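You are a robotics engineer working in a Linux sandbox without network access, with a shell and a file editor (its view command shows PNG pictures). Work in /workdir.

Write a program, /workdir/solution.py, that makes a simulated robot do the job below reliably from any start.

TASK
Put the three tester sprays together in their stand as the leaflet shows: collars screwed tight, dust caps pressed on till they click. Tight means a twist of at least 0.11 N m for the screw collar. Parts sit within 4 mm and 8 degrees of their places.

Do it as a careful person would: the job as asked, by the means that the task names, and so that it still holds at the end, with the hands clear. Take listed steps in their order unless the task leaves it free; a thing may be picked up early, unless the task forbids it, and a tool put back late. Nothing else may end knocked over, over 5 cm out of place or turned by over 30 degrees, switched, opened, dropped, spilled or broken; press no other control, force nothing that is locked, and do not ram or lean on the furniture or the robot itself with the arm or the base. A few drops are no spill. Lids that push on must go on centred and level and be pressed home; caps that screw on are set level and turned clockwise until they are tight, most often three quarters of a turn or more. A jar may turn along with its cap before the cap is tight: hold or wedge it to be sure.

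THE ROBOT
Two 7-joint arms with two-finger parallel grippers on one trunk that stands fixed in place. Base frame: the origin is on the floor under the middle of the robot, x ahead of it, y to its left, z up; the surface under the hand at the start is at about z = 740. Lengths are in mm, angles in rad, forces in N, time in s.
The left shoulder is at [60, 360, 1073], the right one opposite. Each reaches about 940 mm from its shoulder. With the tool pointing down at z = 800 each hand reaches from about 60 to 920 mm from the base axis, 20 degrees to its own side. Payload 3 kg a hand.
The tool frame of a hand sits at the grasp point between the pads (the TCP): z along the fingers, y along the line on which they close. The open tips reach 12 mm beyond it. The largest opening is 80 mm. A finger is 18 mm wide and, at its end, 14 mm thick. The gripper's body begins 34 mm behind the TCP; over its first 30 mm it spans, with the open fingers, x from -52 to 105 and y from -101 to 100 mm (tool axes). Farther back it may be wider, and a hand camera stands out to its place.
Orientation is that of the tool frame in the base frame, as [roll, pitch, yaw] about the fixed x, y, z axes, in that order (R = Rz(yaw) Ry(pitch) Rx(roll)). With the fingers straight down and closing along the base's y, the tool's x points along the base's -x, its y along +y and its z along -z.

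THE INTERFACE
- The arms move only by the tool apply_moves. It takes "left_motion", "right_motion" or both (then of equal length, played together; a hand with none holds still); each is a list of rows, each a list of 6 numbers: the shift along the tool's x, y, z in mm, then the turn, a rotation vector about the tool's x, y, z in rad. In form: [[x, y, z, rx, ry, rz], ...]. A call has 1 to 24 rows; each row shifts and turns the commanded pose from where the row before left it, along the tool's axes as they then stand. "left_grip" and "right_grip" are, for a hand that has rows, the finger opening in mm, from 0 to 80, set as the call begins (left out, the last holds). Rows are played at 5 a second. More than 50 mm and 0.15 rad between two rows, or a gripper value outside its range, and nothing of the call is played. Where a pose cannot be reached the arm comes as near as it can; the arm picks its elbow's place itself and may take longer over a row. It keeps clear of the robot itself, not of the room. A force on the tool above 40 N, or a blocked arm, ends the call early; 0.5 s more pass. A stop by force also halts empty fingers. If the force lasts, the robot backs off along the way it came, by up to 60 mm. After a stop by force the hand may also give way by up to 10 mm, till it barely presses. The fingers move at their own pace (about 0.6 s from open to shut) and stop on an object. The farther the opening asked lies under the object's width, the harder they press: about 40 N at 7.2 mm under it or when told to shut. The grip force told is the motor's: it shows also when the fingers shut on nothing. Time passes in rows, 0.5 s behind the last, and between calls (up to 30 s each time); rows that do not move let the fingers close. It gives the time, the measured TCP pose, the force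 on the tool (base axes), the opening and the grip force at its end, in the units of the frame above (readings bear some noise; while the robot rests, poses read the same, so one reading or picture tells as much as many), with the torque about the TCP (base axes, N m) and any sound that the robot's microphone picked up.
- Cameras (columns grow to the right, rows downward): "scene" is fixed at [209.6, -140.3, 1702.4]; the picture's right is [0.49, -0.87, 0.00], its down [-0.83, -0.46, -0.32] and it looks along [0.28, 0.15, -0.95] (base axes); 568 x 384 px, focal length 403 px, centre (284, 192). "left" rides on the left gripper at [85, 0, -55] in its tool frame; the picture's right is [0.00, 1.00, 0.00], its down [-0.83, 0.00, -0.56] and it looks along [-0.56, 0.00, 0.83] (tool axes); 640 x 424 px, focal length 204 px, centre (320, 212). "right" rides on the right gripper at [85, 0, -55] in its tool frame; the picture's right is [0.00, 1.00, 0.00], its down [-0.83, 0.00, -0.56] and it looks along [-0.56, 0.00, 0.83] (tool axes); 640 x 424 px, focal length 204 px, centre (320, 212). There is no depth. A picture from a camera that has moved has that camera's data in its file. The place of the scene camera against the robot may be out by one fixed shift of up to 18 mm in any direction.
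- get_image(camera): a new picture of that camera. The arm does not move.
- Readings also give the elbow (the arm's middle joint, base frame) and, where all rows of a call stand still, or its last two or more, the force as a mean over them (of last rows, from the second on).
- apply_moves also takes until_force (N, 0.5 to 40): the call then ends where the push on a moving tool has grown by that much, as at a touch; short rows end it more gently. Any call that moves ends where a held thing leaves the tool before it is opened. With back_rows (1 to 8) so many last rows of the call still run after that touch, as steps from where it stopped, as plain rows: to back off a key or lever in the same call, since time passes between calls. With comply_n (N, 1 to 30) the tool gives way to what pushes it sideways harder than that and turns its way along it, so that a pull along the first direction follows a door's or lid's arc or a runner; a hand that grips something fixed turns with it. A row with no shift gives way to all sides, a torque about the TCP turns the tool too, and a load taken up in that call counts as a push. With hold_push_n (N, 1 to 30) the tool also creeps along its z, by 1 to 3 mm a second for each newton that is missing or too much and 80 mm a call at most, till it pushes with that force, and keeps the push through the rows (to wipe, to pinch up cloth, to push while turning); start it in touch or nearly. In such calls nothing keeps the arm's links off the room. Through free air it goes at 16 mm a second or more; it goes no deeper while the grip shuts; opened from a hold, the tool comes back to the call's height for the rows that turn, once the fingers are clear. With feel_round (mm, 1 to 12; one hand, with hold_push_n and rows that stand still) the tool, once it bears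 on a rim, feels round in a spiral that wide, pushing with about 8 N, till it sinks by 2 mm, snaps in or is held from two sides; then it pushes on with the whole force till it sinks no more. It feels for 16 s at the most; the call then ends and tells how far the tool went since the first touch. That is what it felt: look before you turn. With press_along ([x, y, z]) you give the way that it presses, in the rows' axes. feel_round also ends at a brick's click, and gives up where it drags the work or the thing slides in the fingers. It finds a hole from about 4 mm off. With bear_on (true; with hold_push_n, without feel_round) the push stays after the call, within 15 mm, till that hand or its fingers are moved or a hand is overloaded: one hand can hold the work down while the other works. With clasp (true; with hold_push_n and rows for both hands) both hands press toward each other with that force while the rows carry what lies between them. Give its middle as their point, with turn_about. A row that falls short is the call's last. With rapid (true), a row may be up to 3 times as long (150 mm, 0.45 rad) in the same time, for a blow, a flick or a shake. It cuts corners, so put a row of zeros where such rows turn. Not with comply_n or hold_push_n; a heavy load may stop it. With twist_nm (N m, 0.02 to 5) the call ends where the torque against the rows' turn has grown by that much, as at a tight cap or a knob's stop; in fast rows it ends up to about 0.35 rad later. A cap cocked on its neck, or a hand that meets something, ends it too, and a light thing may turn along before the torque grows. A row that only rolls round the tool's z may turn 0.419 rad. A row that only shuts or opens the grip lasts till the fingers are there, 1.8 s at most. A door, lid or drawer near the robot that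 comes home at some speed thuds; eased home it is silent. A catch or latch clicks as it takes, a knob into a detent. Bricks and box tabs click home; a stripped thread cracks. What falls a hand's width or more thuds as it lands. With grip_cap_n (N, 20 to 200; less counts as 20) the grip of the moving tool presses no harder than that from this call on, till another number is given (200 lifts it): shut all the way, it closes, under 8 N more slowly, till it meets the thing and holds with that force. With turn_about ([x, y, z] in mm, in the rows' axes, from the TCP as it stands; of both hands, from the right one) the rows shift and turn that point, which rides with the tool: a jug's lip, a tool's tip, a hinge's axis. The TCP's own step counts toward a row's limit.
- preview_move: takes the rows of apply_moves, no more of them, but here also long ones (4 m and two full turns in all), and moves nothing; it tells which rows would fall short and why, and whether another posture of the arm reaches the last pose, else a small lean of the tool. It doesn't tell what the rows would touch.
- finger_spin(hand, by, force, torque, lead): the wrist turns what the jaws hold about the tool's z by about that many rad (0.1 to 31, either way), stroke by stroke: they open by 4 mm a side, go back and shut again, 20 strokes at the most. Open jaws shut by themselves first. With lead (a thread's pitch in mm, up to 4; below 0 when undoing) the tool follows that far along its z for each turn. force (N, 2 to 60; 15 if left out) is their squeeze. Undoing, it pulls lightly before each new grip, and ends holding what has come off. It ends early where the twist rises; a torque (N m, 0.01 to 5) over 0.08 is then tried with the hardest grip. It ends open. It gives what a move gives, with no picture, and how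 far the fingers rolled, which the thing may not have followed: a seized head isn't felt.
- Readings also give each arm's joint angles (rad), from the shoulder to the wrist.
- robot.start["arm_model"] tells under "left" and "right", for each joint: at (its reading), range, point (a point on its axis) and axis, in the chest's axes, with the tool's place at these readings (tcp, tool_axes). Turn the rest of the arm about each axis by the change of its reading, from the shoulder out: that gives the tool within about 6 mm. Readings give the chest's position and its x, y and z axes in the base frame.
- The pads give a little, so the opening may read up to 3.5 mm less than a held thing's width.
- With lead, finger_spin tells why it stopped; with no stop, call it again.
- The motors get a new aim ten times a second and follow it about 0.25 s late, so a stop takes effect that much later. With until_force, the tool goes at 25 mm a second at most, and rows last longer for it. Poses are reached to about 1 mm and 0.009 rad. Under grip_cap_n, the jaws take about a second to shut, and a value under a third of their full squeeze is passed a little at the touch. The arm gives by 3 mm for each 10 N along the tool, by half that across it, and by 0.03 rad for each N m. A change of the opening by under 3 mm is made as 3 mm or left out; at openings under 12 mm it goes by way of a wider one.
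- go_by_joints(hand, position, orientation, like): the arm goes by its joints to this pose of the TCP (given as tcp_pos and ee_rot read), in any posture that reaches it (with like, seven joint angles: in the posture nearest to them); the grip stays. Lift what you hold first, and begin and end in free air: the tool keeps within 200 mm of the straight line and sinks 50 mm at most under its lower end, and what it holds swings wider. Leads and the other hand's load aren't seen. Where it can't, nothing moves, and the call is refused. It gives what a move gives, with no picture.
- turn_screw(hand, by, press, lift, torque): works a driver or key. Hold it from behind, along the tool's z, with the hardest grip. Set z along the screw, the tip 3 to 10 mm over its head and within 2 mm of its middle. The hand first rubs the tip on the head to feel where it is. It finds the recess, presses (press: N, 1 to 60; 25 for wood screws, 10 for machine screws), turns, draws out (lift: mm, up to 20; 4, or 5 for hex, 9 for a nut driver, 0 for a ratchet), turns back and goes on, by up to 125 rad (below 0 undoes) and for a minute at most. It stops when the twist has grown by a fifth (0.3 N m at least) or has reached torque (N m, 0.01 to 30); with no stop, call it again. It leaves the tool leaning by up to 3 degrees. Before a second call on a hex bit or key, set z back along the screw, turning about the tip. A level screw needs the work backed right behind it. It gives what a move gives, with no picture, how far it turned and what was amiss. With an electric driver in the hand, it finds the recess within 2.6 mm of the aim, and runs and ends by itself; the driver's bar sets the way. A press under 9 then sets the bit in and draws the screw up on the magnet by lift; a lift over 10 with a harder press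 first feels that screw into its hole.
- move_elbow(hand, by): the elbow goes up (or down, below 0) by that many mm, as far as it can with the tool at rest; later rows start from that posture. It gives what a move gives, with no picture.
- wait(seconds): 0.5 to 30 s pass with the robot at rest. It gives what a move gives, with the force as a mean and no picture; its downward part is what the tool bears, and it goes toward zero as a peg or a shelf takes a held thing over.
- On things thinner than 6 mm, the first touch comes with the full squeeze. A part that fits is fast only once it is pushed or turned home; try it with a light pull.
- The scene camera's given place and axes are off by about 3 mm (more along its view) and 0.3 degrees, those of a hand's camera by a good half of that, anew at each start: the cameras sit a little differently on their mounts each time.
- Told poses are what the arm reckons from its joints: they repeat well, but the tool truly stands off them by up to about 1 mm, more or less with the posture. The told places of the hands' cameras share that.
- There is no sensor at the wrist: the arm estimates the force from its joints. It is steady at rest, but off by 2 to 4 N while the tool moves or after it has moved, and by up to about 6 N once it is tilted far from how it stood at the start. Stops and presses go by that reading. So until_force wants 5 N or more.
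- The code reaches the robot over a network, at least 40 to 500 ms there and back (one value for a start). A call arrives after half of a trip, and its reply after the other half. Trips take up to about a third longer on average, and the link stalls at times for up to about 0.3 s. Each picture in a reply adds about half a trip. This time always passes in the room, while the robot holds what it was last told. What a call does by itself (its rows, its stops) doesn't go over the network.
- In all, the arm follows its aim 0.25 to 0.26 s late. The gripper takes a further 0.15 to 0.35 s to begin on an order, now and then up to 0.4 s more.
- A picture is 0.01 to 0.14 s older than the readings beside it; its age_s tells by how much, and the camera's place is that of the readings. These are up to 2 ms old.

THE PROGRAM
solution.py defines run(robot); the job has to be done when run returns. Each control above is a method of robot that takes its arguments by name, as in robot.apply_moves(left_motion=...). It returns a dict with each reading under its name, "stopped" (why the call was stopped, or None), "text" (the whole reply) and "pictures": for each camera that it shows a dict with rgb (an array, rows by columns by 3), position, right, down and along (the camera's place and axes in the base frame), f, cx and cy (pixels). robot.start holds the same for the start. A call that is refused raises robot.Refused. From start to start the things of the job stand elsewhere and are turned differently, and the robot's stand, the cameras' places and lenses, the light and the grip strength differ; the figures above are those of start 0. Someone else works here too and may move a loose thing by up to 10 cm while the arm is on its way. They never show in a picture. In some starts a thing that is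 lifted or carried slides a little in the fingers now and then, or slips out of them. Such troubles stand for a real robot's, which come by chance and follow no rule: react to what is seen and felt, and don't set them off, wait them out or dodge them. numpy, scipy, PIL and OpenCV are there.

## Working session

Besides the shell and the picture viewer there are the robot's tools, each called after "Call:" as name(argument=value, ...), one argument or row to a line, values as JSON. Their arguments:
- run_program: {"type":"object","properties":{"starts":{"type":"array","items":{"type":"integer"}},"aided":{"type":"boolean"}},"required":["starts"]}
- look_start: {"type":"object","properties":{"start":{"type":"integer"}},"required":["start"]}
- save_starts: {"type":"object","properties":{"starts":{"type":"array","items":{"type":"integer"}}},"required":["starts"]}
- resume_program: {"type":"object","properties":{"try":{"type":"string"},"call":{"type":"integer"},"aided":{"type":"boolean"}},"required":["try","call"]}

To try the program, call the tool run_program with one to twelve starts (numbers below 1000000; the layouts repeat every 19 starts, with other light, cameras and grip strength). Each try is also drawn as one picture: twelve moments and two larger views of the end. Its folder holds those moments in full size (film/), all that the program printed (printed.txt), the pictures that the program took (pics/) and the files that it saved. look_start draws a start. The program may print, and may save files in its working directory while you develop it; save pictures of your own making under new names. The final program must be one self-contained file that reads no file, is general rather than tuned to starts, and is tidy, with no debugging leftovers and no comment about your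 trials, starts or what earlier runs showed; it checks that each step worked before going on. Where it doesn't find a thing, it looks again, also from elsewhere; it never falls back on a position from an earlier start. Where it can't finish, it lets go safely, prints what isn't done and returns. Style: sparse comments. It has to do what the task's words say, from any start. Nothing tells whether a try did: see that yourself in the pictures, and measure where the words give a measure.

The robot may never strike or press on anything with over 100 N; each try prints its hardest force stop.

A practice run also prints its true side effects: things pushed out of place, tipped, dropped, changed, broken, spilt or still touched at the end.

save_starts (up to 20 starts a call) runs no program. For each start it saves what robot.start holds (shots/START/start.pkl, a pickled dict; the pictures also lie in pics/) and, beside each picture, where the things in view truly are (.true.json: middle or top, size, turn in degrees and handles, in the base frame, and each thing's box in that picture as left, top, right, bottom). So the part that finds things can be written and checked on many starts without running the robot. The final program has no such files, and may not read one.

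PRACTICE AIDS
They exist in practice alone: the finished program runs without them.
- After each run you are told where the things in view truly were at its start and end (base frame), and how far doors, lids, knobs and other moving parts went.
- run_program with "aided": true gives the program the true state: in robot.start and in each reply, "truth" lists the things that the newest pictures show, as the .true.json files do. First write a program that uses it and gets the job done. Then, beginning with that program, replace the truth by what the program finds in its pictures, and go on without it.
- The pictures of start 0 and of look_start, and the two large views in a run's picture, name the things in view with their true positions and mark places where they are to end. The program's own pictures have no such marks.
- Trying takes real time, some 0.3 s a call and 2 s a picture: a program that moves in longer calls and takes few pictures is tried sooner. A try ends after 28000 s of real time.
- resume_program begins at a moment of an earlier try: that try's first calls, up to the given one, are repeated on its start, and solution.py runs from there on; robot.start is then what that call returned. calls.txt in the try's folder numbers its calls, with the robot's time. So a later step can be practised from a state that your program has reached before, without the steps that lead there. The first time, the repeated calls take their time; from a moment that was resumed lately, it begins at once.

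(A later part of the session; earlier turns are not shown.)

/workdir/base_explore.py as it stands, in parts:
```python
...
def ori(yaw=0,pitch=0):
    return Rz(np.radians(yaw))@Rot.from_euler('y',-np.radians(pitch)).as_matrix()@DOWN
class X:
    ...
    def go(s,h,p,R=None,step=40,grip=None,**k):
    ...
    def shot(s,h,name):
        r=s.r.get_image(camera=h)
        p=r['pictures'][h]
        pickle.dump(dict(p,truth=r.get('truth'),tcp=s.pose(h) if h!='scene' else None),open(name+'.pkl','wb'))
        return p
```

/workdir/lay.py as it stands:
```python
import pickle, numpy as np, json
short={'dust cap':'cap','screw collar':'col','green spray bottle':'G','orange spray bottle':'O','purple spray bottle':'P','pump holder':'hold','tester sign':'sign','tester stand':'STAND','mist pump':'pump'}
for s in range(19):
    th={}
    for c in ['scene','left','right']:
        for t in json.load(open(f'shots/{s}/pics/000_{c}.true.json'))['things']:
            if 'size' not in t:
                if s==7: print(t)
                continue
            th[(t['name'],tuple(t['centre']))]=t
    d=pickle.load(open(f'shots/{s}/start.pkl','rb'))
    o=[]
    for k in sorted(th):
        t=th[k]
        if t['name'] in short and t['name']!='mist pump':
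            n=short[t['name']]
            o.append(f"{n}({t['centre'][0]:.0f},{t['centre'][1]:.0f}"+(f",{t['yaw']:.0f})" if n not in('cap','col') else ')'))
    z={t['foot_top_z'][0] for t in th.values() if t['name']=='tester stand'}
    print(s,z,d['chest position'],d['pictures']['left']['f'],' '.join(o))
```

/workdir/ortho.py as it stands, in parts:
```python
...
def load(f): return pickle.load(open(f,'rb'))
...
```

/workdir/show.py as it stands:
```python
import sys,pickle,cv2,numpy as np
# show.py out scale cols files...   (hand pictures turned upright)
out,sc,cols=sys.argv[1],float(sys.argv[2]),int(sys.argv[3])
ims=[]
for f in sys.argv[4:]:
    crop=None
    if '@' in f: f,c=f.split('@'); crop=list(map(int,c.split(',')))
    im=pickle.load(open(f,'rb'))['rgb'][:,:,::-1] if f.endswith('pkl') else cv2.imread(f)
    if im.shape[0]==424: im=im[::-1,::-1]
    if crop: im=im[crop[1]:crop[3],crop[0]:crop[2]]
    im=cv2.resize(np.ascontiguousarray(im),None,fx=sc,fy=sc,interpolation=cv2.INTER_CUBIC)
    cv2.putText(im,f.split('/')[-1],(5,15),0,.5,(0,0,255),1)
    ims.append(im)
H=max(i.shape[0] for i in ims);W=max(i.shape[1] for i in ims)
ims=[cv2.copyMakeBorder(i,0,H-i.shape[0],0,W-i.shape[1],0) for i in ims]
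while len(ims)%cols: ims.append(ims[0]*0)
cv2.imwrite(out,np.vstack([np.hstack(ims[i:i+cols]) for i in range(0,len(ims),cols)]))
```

```bash
cd /workdir; cat solution.py | sed -n '/^def run/,$p'; python lay.py
```

```text
def run(robot):
    x=X(robot)
    st=[t for t in robot.start['truth'] if t['name']=='tester stand'][0]
    c=np.array(st['centre'][:2])
    for h,s,o in(('right',-1,'left'),('left',1,'right')):
        if h=='right': x.go('left',[330,580,1080],ori(30,0))
        x.go(h,[400,s*170,1045],ori(0,0)); x.shot(h,h+'_s0')
        x.go(h,[660,s*170,1045],ori(0,0)); x.shot(h,h+'_s1')
        x.go(h,[560,0,1045],ori(-s*60,0)); x.shot(h,h+'_s2')
        q=c-[40,-s*20]
        x.go(h,[*q,1045],ori(0,0))
        for i,yaw in enumerate((0,-80,80)):
            x.go(h,[*q,925],ori(yaw,0)); x.shot(h,h+'_c%d'%i)
        x.go(h,[*q,1045],ori(0,0))
        x.go(h,[330,s*580,1080],ori(s*30,0))
    x.shot('scene','scene')
0 {740.0} [0.1, 0.1, 1073.0] 204.0 cap(506,-23) cap(510,79) cap(531,-133) G(376,-37,-89) O(466,-211,98) hold(601,232,-91) P(341,-138,78) col(364,218) col(373,122) col(471,-107) sign(446,23,-96) STAND(631,16,87)
1 {740.0} [0.1, -0.0, 1072.8] 204.0 cap(512,-178) cap(517,100) cap(753,-273) G(571,-198,100) O(540,-20,-94) hold(729,152,-100) P(836,-94,-75) col(482,-61) col(494,198) col(638,-207) sign(606,-22,-100) STAND(717,-26,-94)
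2 {740.0} [-0.0, 0.1, 1073.0] 204.0 cap(482,-255) cap(546,-240) cap(769,-154) G(758,23,175) O(440,-182,-79) P(731,-237,-109) col(460,53) col(584,174) col(767,174) sign(522,-18,-92) STAND(655,-72,-92)
3 {740.0} [-0.1, 0.0, 1073.0] 204.0 cap(496,-175) cap(554,208) cap(588,-217) G(765,-160,164) O(804,30,-99) hold(742,205,-75) P(655,-160,27) col(473,-84) col(507,224) col(574,121) sign(571,-36,-112) STAND(702,2,-93)
4 {740.0} [0.1, -0.1, 1073.0] 204.0 cap(447,-124) cap(582,-256) cap(638,-257) G(750,-293,-131) O(512,-240,71) hold(677,187,-93) P(441,-273,-49) col(423,22) col(463,154) col(589,102) sign(536,-34,-113) STAND(682,-91,-105)
5 {740.0} [0.1, 0.1, 1073.0] 204.0 cap(345,-27) cap(642,127) cap(646,-163) G(685,-35,93) O(673,59,90) hold(602,218,-83) P(554,-225,30) col(357,186) col(419,163) col(421,-164) sign(442,38,-78) STAND(554,-9,-84)
6 {740.0} [-0.0, 0.1, 1073.2] 204.0 cap(409,211) cap(425,293) cap(731,154) G(642,-64,-157) O(472,-36,150) hold(558,313,-93) P(408,38,51) col(420,-102) col(511,-120) col(783,314) sign(481,107,-89) STAND(602,125,-88)
7 {740.0} [0.1, 0.1, 1073.1] 204.0 cap(454,-121) cap(470,-18) cap(508,292) G(855,-108,44) O(697,-68,40) hold(672,292,-88) P(553,-92,-74) col(448,74) col(560,284) col(787,153) sign(555,111,-95) STAND(669,115,-88)
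8 {740.0} [-0.1, -0.0, 1072.9] 204.0 cap(436,-196) cap(466,-129) cap(804,-292) G(727,-263,-140) O(494,-272,-108) P(648,-250,-13) col(478,117) col(562,142) col(563,-217) sign(548,-70,-114) STAND(662,-88,-90)
9 {740.0} [-0.1, -0.0, 1073.2] 204.0 cap(481,-72) cap(546,228) cap(555,-217) G(823,-1,116) O(791,-175,133) P(569,98,26) col(647,236) col(800,252) col(808,99) sign(576,-45,-108) STAND(699,9,-92)
10 {740.0} [-0.1, -0.0, 1073.0] 204.0 cap(435,-43) cap(503,-205) cap(763,-209) G(710,-153,97) O(421,77,-146) hold(647,188,-89) P(729,-30,178) col(434,-122) col(452,147) col(494,222) sign(507,18,-92) STAND(604,-31,-91)
11 {740.0} [-0.0, 0.1, 1072.9] 204.0 cap(537,287) cap(543,58) cap(601,84) G(865,-132,-27) O(618,-130,93) hold(786,275,-77) P(739,-144,133) col(571,-38) col(591,153) col(640,305) sign(678,68,-78) STAND(789,71,81)
12 {740.0} [-0.1, 0.0, 1073.0] 204.0 cap(388,6) cap(423,-95) cap(458,96) G(708,-43,88) O(644,-313,-111) hold(621,112,-110) P(742,-312,46) col(390,-290) col(496,-157) col(503,-262) sign(489,-31,-98) STAND(610,-129,-98)
13 {740.0} [0.0, -0.1, 1073.0] 204.0 cap(448,149) cap(465,-266) cap(599,-318) G(400,-232,-89) O(699,-281,75) hold(616,137,-90) P(456,-78,-83) col(382,-134) col(481,89) col(559,58) sign(519,-90,-93) STAND(620,-102,-96)
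14 {740.0} [0.1, -0.0, 1073.1] 204.0 cap(432,-245) cap(564,-177) cap(626,-272) G(795,-299,-144) O(487,-177,130) hold(676,109,-85) P(537,-273,116) col(553,104) col(630,207) col(771,15) sign(527,-26,-98) STAND(655,-66,-91)
15 {740.0} [-0.0, -0.2, 1072.9] 204.0 cap(375,-13) cap(450,-292) cap(508,-274) G(599,-279,108) O(460,-207,69) hold(595,152,-105) P(670,-170,-162) col(328,-80) col(390,-206) col(417,106) sign(466,-14,-86) STAND(556,-46,-89)
16 {740.0} [-0.0, 0.0, 1073.2] 204.0 cap(483,-122) cap(499,133) cap(793,-106) G(725,-114,-76) O(648,-106,169) hold(694,322,-86) P(536,-99,85) col(565,284) col(802,187) col(819,42) sign(577,129,-64) STAND(699,102,-87)
17 {740.0} [0.1, 0.0, 1073.0] 204.0 cap(516,-187) cap(541,-128) cap(840,183) G(670,-157,-20) O(514,-49,1) P(649,-252,168) col(572,151) col(592,239) col(840,8) sign(612,-5,-99) STAND(725,23,-89)
18 {740.0} [-0.1, -0.1, 1072.9] 204.0 cap(396,87) cap(420,204) cap(461,100) G(681,-197,-93) O(429,-160,-81) hold(612,181,-92) P(496,-229,-103) col(419,6) col(459,-77) col(475,224) sign(520,33,-89) STAND(628,-12,-87)
```

```bash
cd /workdir; python show.py v/a.png 1.0 2 runs/013_start1/{left,right}_s0.pkl runs/013_start1/{left,right}_s1.pkl runs/013_start1/{left,right}_s2.pkl; python - <<'E'
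import json
d=json.load(open('shots/1/pics/000_scene.true.json'))
for t in d['things']: print(t)
print([k for k in d])
E
```

```text
{'name': 'tester stand', 'centre': [717.0, -26.0, 758.0], 'size': [230.0, 95.0, 36.0], 'yaw': -94.0, 'tilt': 0, 'foot_top_z': [740.0, 776.0], 'box': [243, 162, 364, 270]}
{'name': 'purple spray bottle', 'centre': [836.0, -94.0, 799.0], 'size': [50.0, 36.0, 118.0], 'yaw': -75.0, 'tilt': 0, 'foot_top_z': [740.0, 858.0], 'box': [352, 161, 386, 197]}
{'name': 'mist pump', 'centre': [682.0, 160.0, 823.0], 'size': [23.0, 23.0, 138.0], 'yaw': -100.0, 'tilt': 0, 'foot_top_z': [754.0, 892.0], 'box': [202, 148, 216, 176]}
{'name': 'green spray bottle', 'centre': [571.0, -198.0, 799.0], 'size': [50.0, 36.0, 118.0], 'yaw': 100.0, 'tilt': 0, 'foot_top_z': [740.0, 858.0], 'box': [321, 315, 356, 343]}
{'name': 'mist pump', 'centre': [729.0, 152.0, 823.0], 'size': [23.0, 23.0, 138.0], 'yaw': -100.0, 'tilt': 0, 'foot_top_z': [754.0, 892.0], 'box': [221, 129, 234, 160]}
{'name': 'orange spray bottle', 'centre': [540.0, -20.0, 799.0], 'size': [50.0, 36.0, 118.0], 'yaw': -94.0, 'tilt': 0, 'foot_top_z': [740.0, 858.0], 'box': [229, 269, 261, 302]}
{'name': 'mist pump', 'centre': [777.0, 143.0, 823.0], 'size': [23.0, 23.0, 138.0], 'yaw': -100.0, 'tilt': 0, 'foot_top_z': [754.0, 892.0], 'box': [241, 112, 253, 144]}
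{'name': 'tester sign', 'centre': [606.0, -22.0, 767.0], 'size': [180.0, 4.0, 34.0], 'yaw': -100.0, 'tilt': 0, 'foot_top_z': [750.0, 784.0], 'box': [234, 222, 303, 294]}
{'name': 'screw collar', 'centre': [482.0, -61.0, 752.0], 'size': [32.0, 30.0, 24.0], 'yaw': -28.0, 'tilt': 0, 'foot_top_z': [740.0, 764.0], 'box': [237, 318, 255, 336]}
{'name': 'dust cap', 'centre': [512.0, -178.0, 756.0], 'size': [28.0, 27.0, 32.0], 'yaw': 93.0, 'tilt': 0, 'foot_top_z': [740.0, 772.0], 'box': [301, 343, 317, 359]}
{'name': 'screw collar', 'centre': [638.0, -207.0, 752.0], 'size': [32.0, 30.0, 24.0], 'yaw': 179.0, 'tilt': 0, 'foot_top_z': [740.0, 764.0], 'box': [350, 294, 368, 312]}
{'name': 'dust cap', 'centre': [753.0, -273.0, 756.0], 'size': [28.0, 27.0, 32.0], 'yaw': -93.0, 'tilt': 0, 'foot_top_z': [740.0, 772.0], 'box': [413, 263, 432, 280]}
{'name': 'screw collar', 'centre': [494.0, 198.0, 752.0], 'size': [32.0, 30.0, 24.0], 'yaw': -16.0, 'tilt': 0, 'foot_top_z': [740.0, 764.0], 'box': [132, 233, 150, 251]}
{'name': 'dust cap', 'centre': [517.0, 100.0, 756.0], 'size': [28.0, 27.0, 32.0], 'yaw': 98.0, 'tilt': 0, 'foot_top_z': [740.0, 772.0], 'box': [180, 252, 197, 269]}
{'name': 'pump holder', 'centre': [729.0, 152.0, 801.0], 'size': [60.0, 160.0, 122.0], 'yaw': -100.0, 'tilt': 0, 'foot_top_z': [740.0, 862.0], 'box': [188, 104, 272, 198]}
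{'name': 'laundry bar carton', 'centre': [559.0, 265.0, 749.0], 'size': [52.0, 88.0, 18.0], 'yaw': -90.0, 'tilt': 0, 'foot_top_z': [740.0, 758.0], 'box': [110, 174, 159, 222]}
['time_s', 'things']
```

View /workdir/v/a.png

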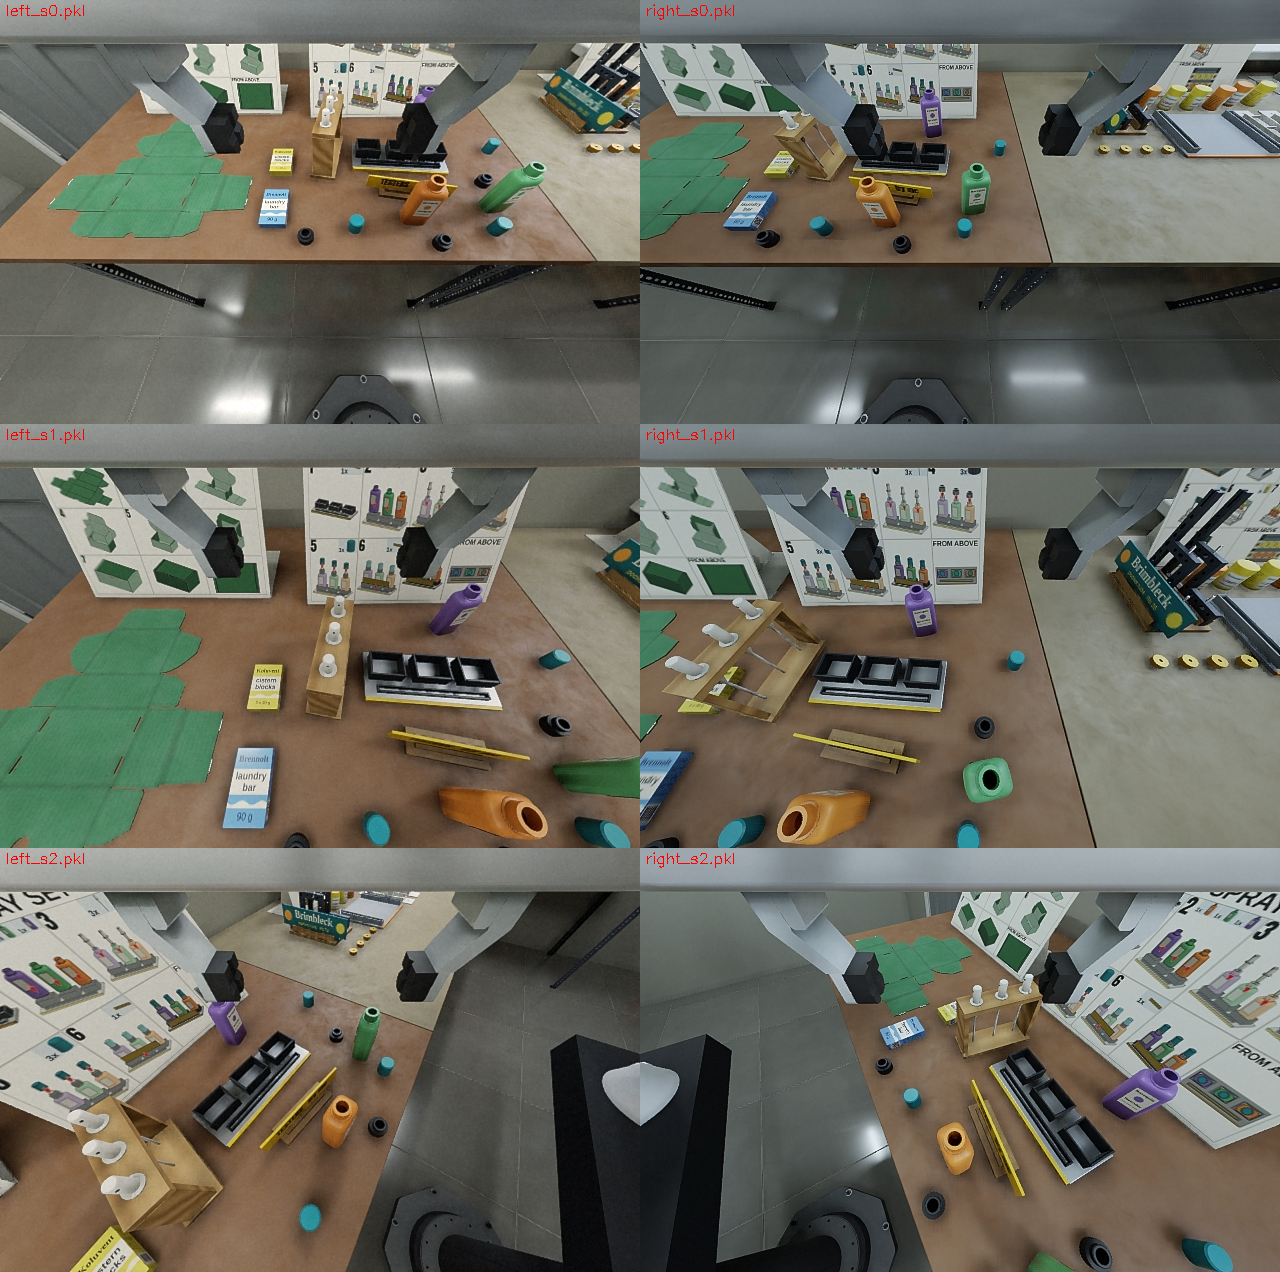

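```bash
cd /workdir; python show.py v/a.png 0.75 3 runs/013_start{0,2,3,4,5,6,7,8,9}/right_s1.pkl;  python show.py v/b.png 0.75 3 shots/{10,11,12,13,14,15,16,17,18}/pics/000_right.png
```

```text
(no output)
```

View /workdir/v/a.png

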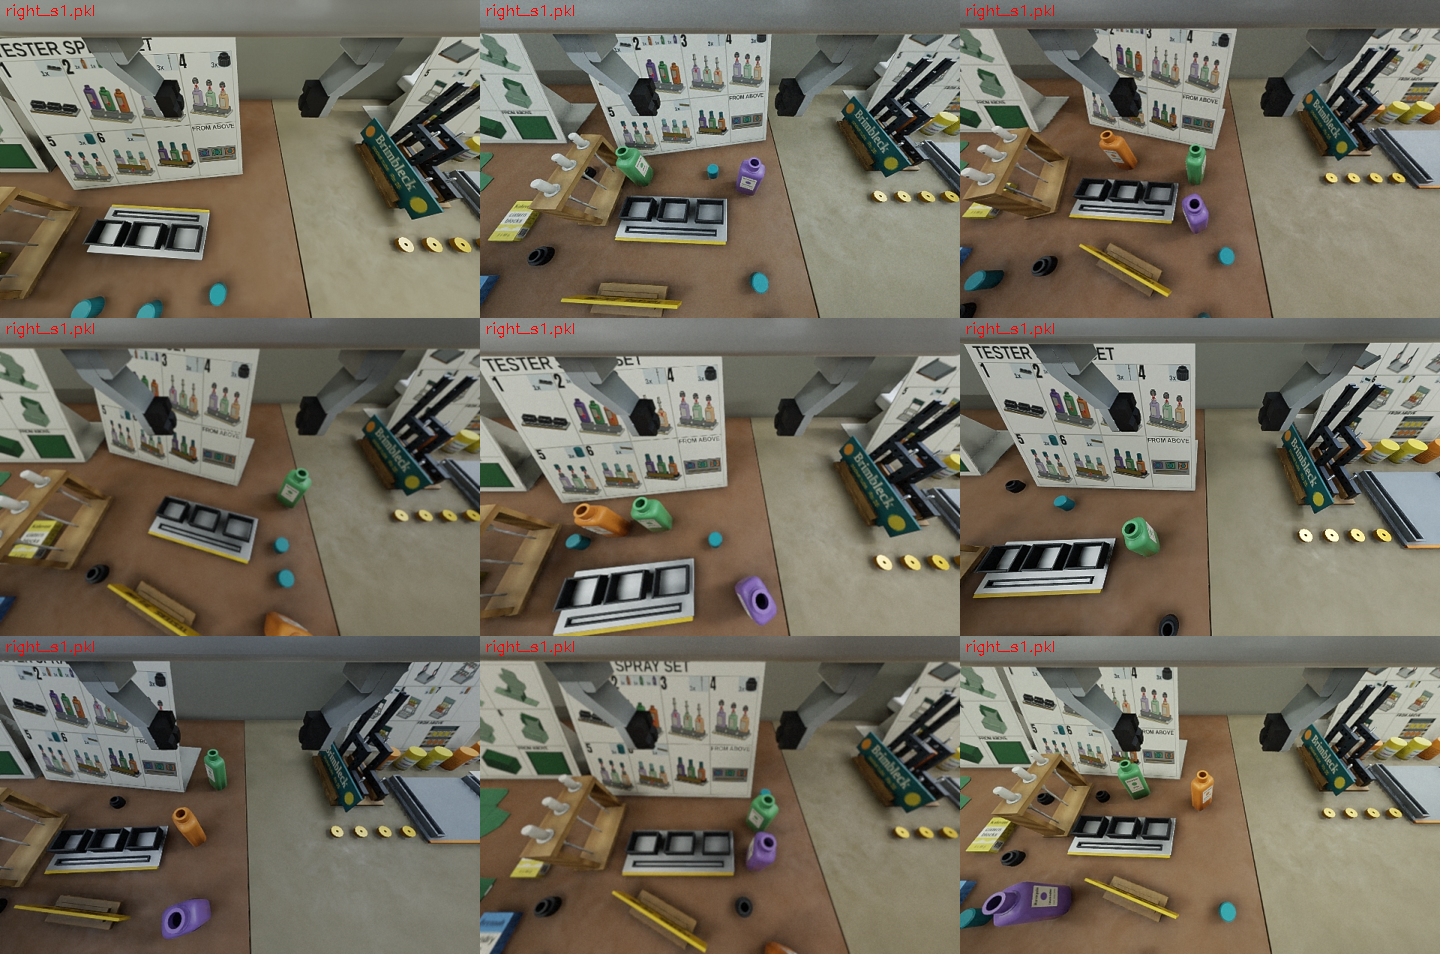

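View /workdir/v/b.png

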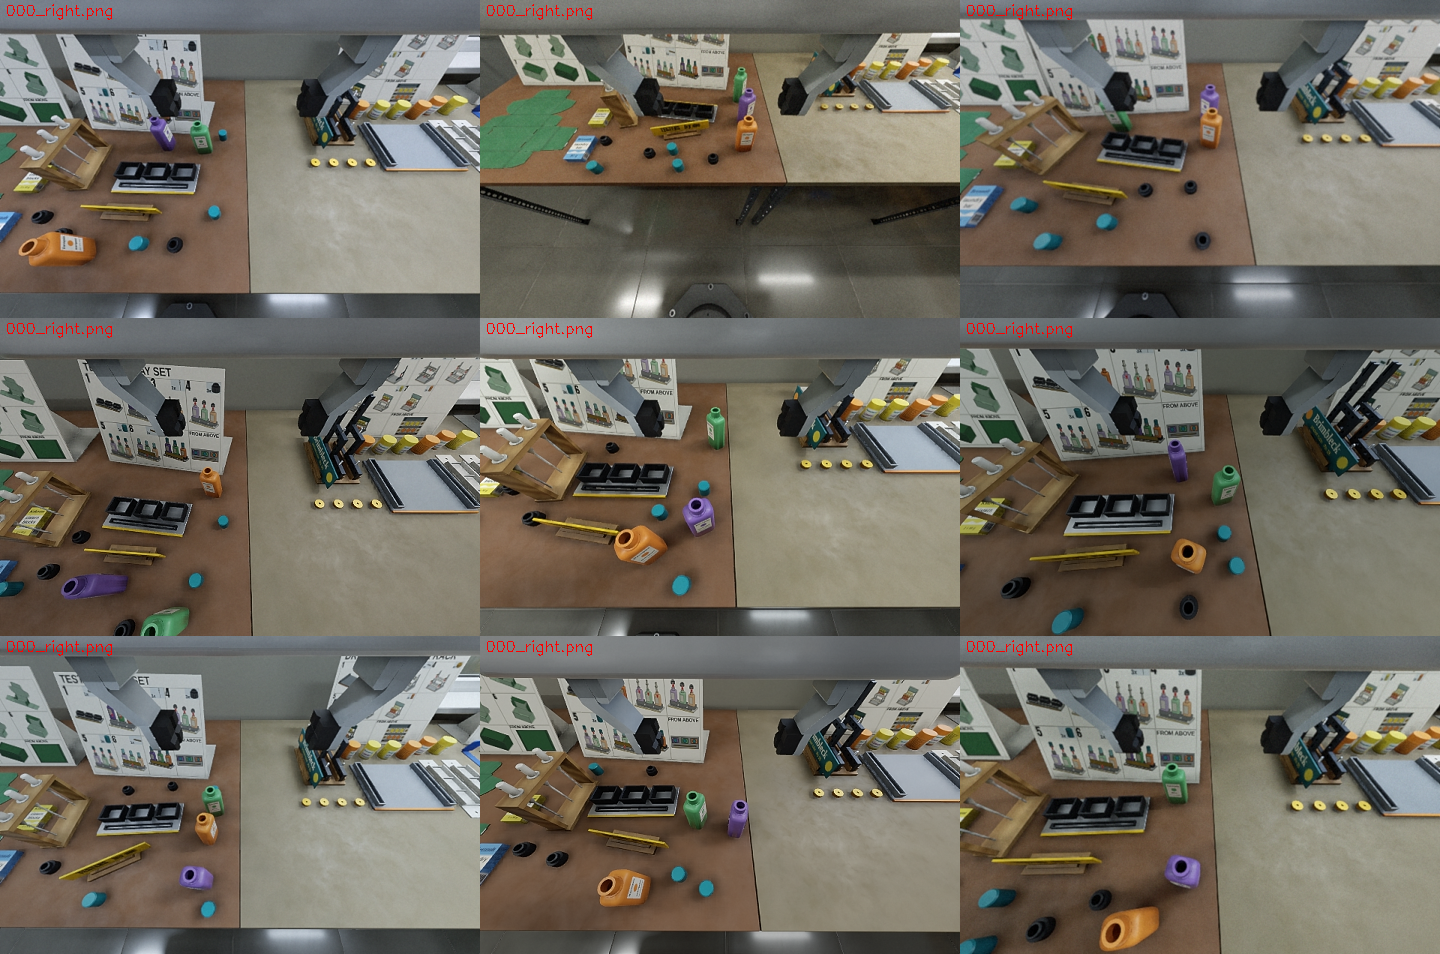

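```bash
cd /workdir; python show.py v/a.png 6 2 runs/013_start1/right_c0.pkl@160,80,270,170 runs/013_start1/right_c0.pkl@370,80,480,170; python show.py v/b.png 1 2 runs/013_start1/right_c{0,1,2}.pkl runs/013_start4/right_c0.pkl; python - <<'E'
import pickle,numpy as np
for s in range(10):
    o=[]
    for h in('left','right'):
        p=pickle.load(open(f'runs/013_start{s}/{h}_s1.pkl','rb'))
        P,R=p['tcp']
        o.append((p['f'],p['cx'],p['cy'],np.round(R.T@(p['position']-P),2).tolist(),np.round(R.T@p['along'],4).tolist(),np.round(R.T@p['right'],4).tolist()))
    if s<3: print(s,o)
    print(s,[ {k:v for k,v in t.items() if k!='box'} for t in p['truth'] if 'leaflet' in t['name']])
E
```

```text
0 [(204.0, 320.0, 212.0, [85.22, 0.13, -54.56], [-0.5649, 0.0011, 0.8251], [0.0012, 1.0, -0.0005]), (204.0, 320.0, 212.0, [86.22, 0.08, -55.36], [-0.5644, -0.0008, 0.8254], [-0.0005, 1.0, 0.0007])]
0 []
1 [(204.0, 320.0, 212.0, [84.48, 0.21, -54.98], [-0.5629, -0.0017, 0.8266], [-0.0002, 1.0, 0.0018]), (204.0, 320.0, 212.0, [85.63, -0.07, -55.29], [-0.5643, -0.0013, 0.8256], [0.0008, 1.0, 0.0021])]
1 []
2 [(204.0, 320.0, 212.0, [86.11, -0.5, -55.33], [-0.5657, -0.0001, 0.8247], [0.0006, 1.0, 0.0005]), (204.0, 320.0, 212.0, [84.62, 0.24, -55.26], [-0.5664, 0.0016, 0.8241], [0.0011, 1.0, -0.0012])]
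2 [{'name': 'tester spray leaflet', 'centre': [946.0, -89.0, 873.0], 'size': [420.0, 193.0, 265.0], 'yaw': -80.0, 'tilt': 0, 'foot_top_z': [740.0, 1005.0]}]
3 []
4 []
5 []
6 []
7 []
8 [{'name': 'tester spray leaflet', 'centre': [907.0, -49.0, 873.0], 'size': [420.0, 193.0, 265.0], 'yaw': -91.0, 'tilt': 0, 'foot_top_z': [740.0, 1005.0]}]
9 []
```

View /workdir/v/a.png

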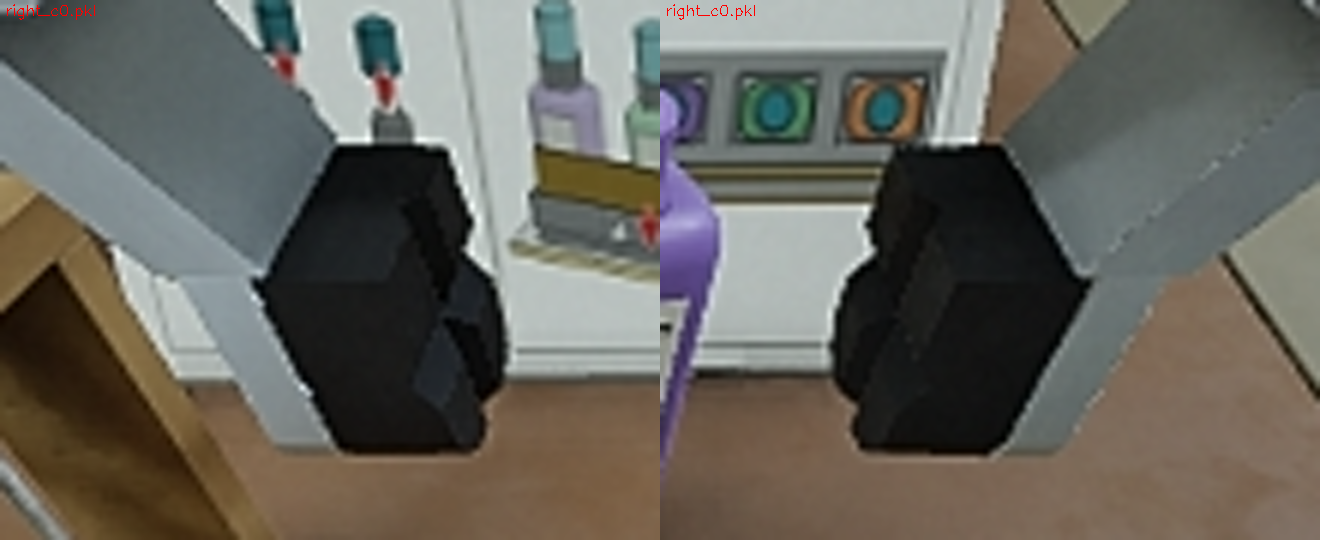

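View /workdir/v/b.png

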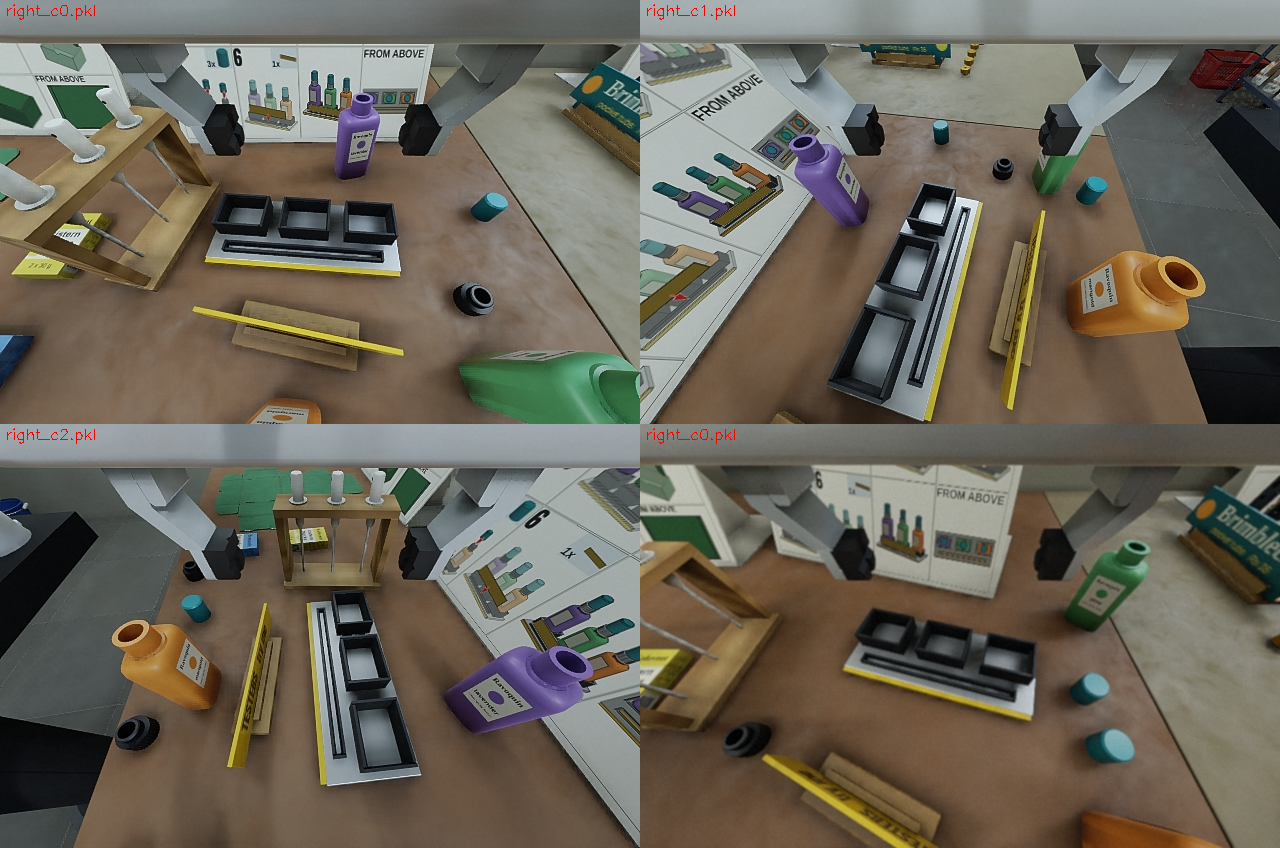

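```bash
cd /workdir; sed -i '/print(h,.go./d' solution.py base_explore.py; python - <<'E'
s=open('/workdir/solution.py').read()
s=s.replace("    x.shot('scene','scene')","    x.go('left',[330,580,1080],ori(30,0))")
open('/workdir/solution.py','w').write(s)
E
grep -n print solution.py
```

```text
(no output)
```

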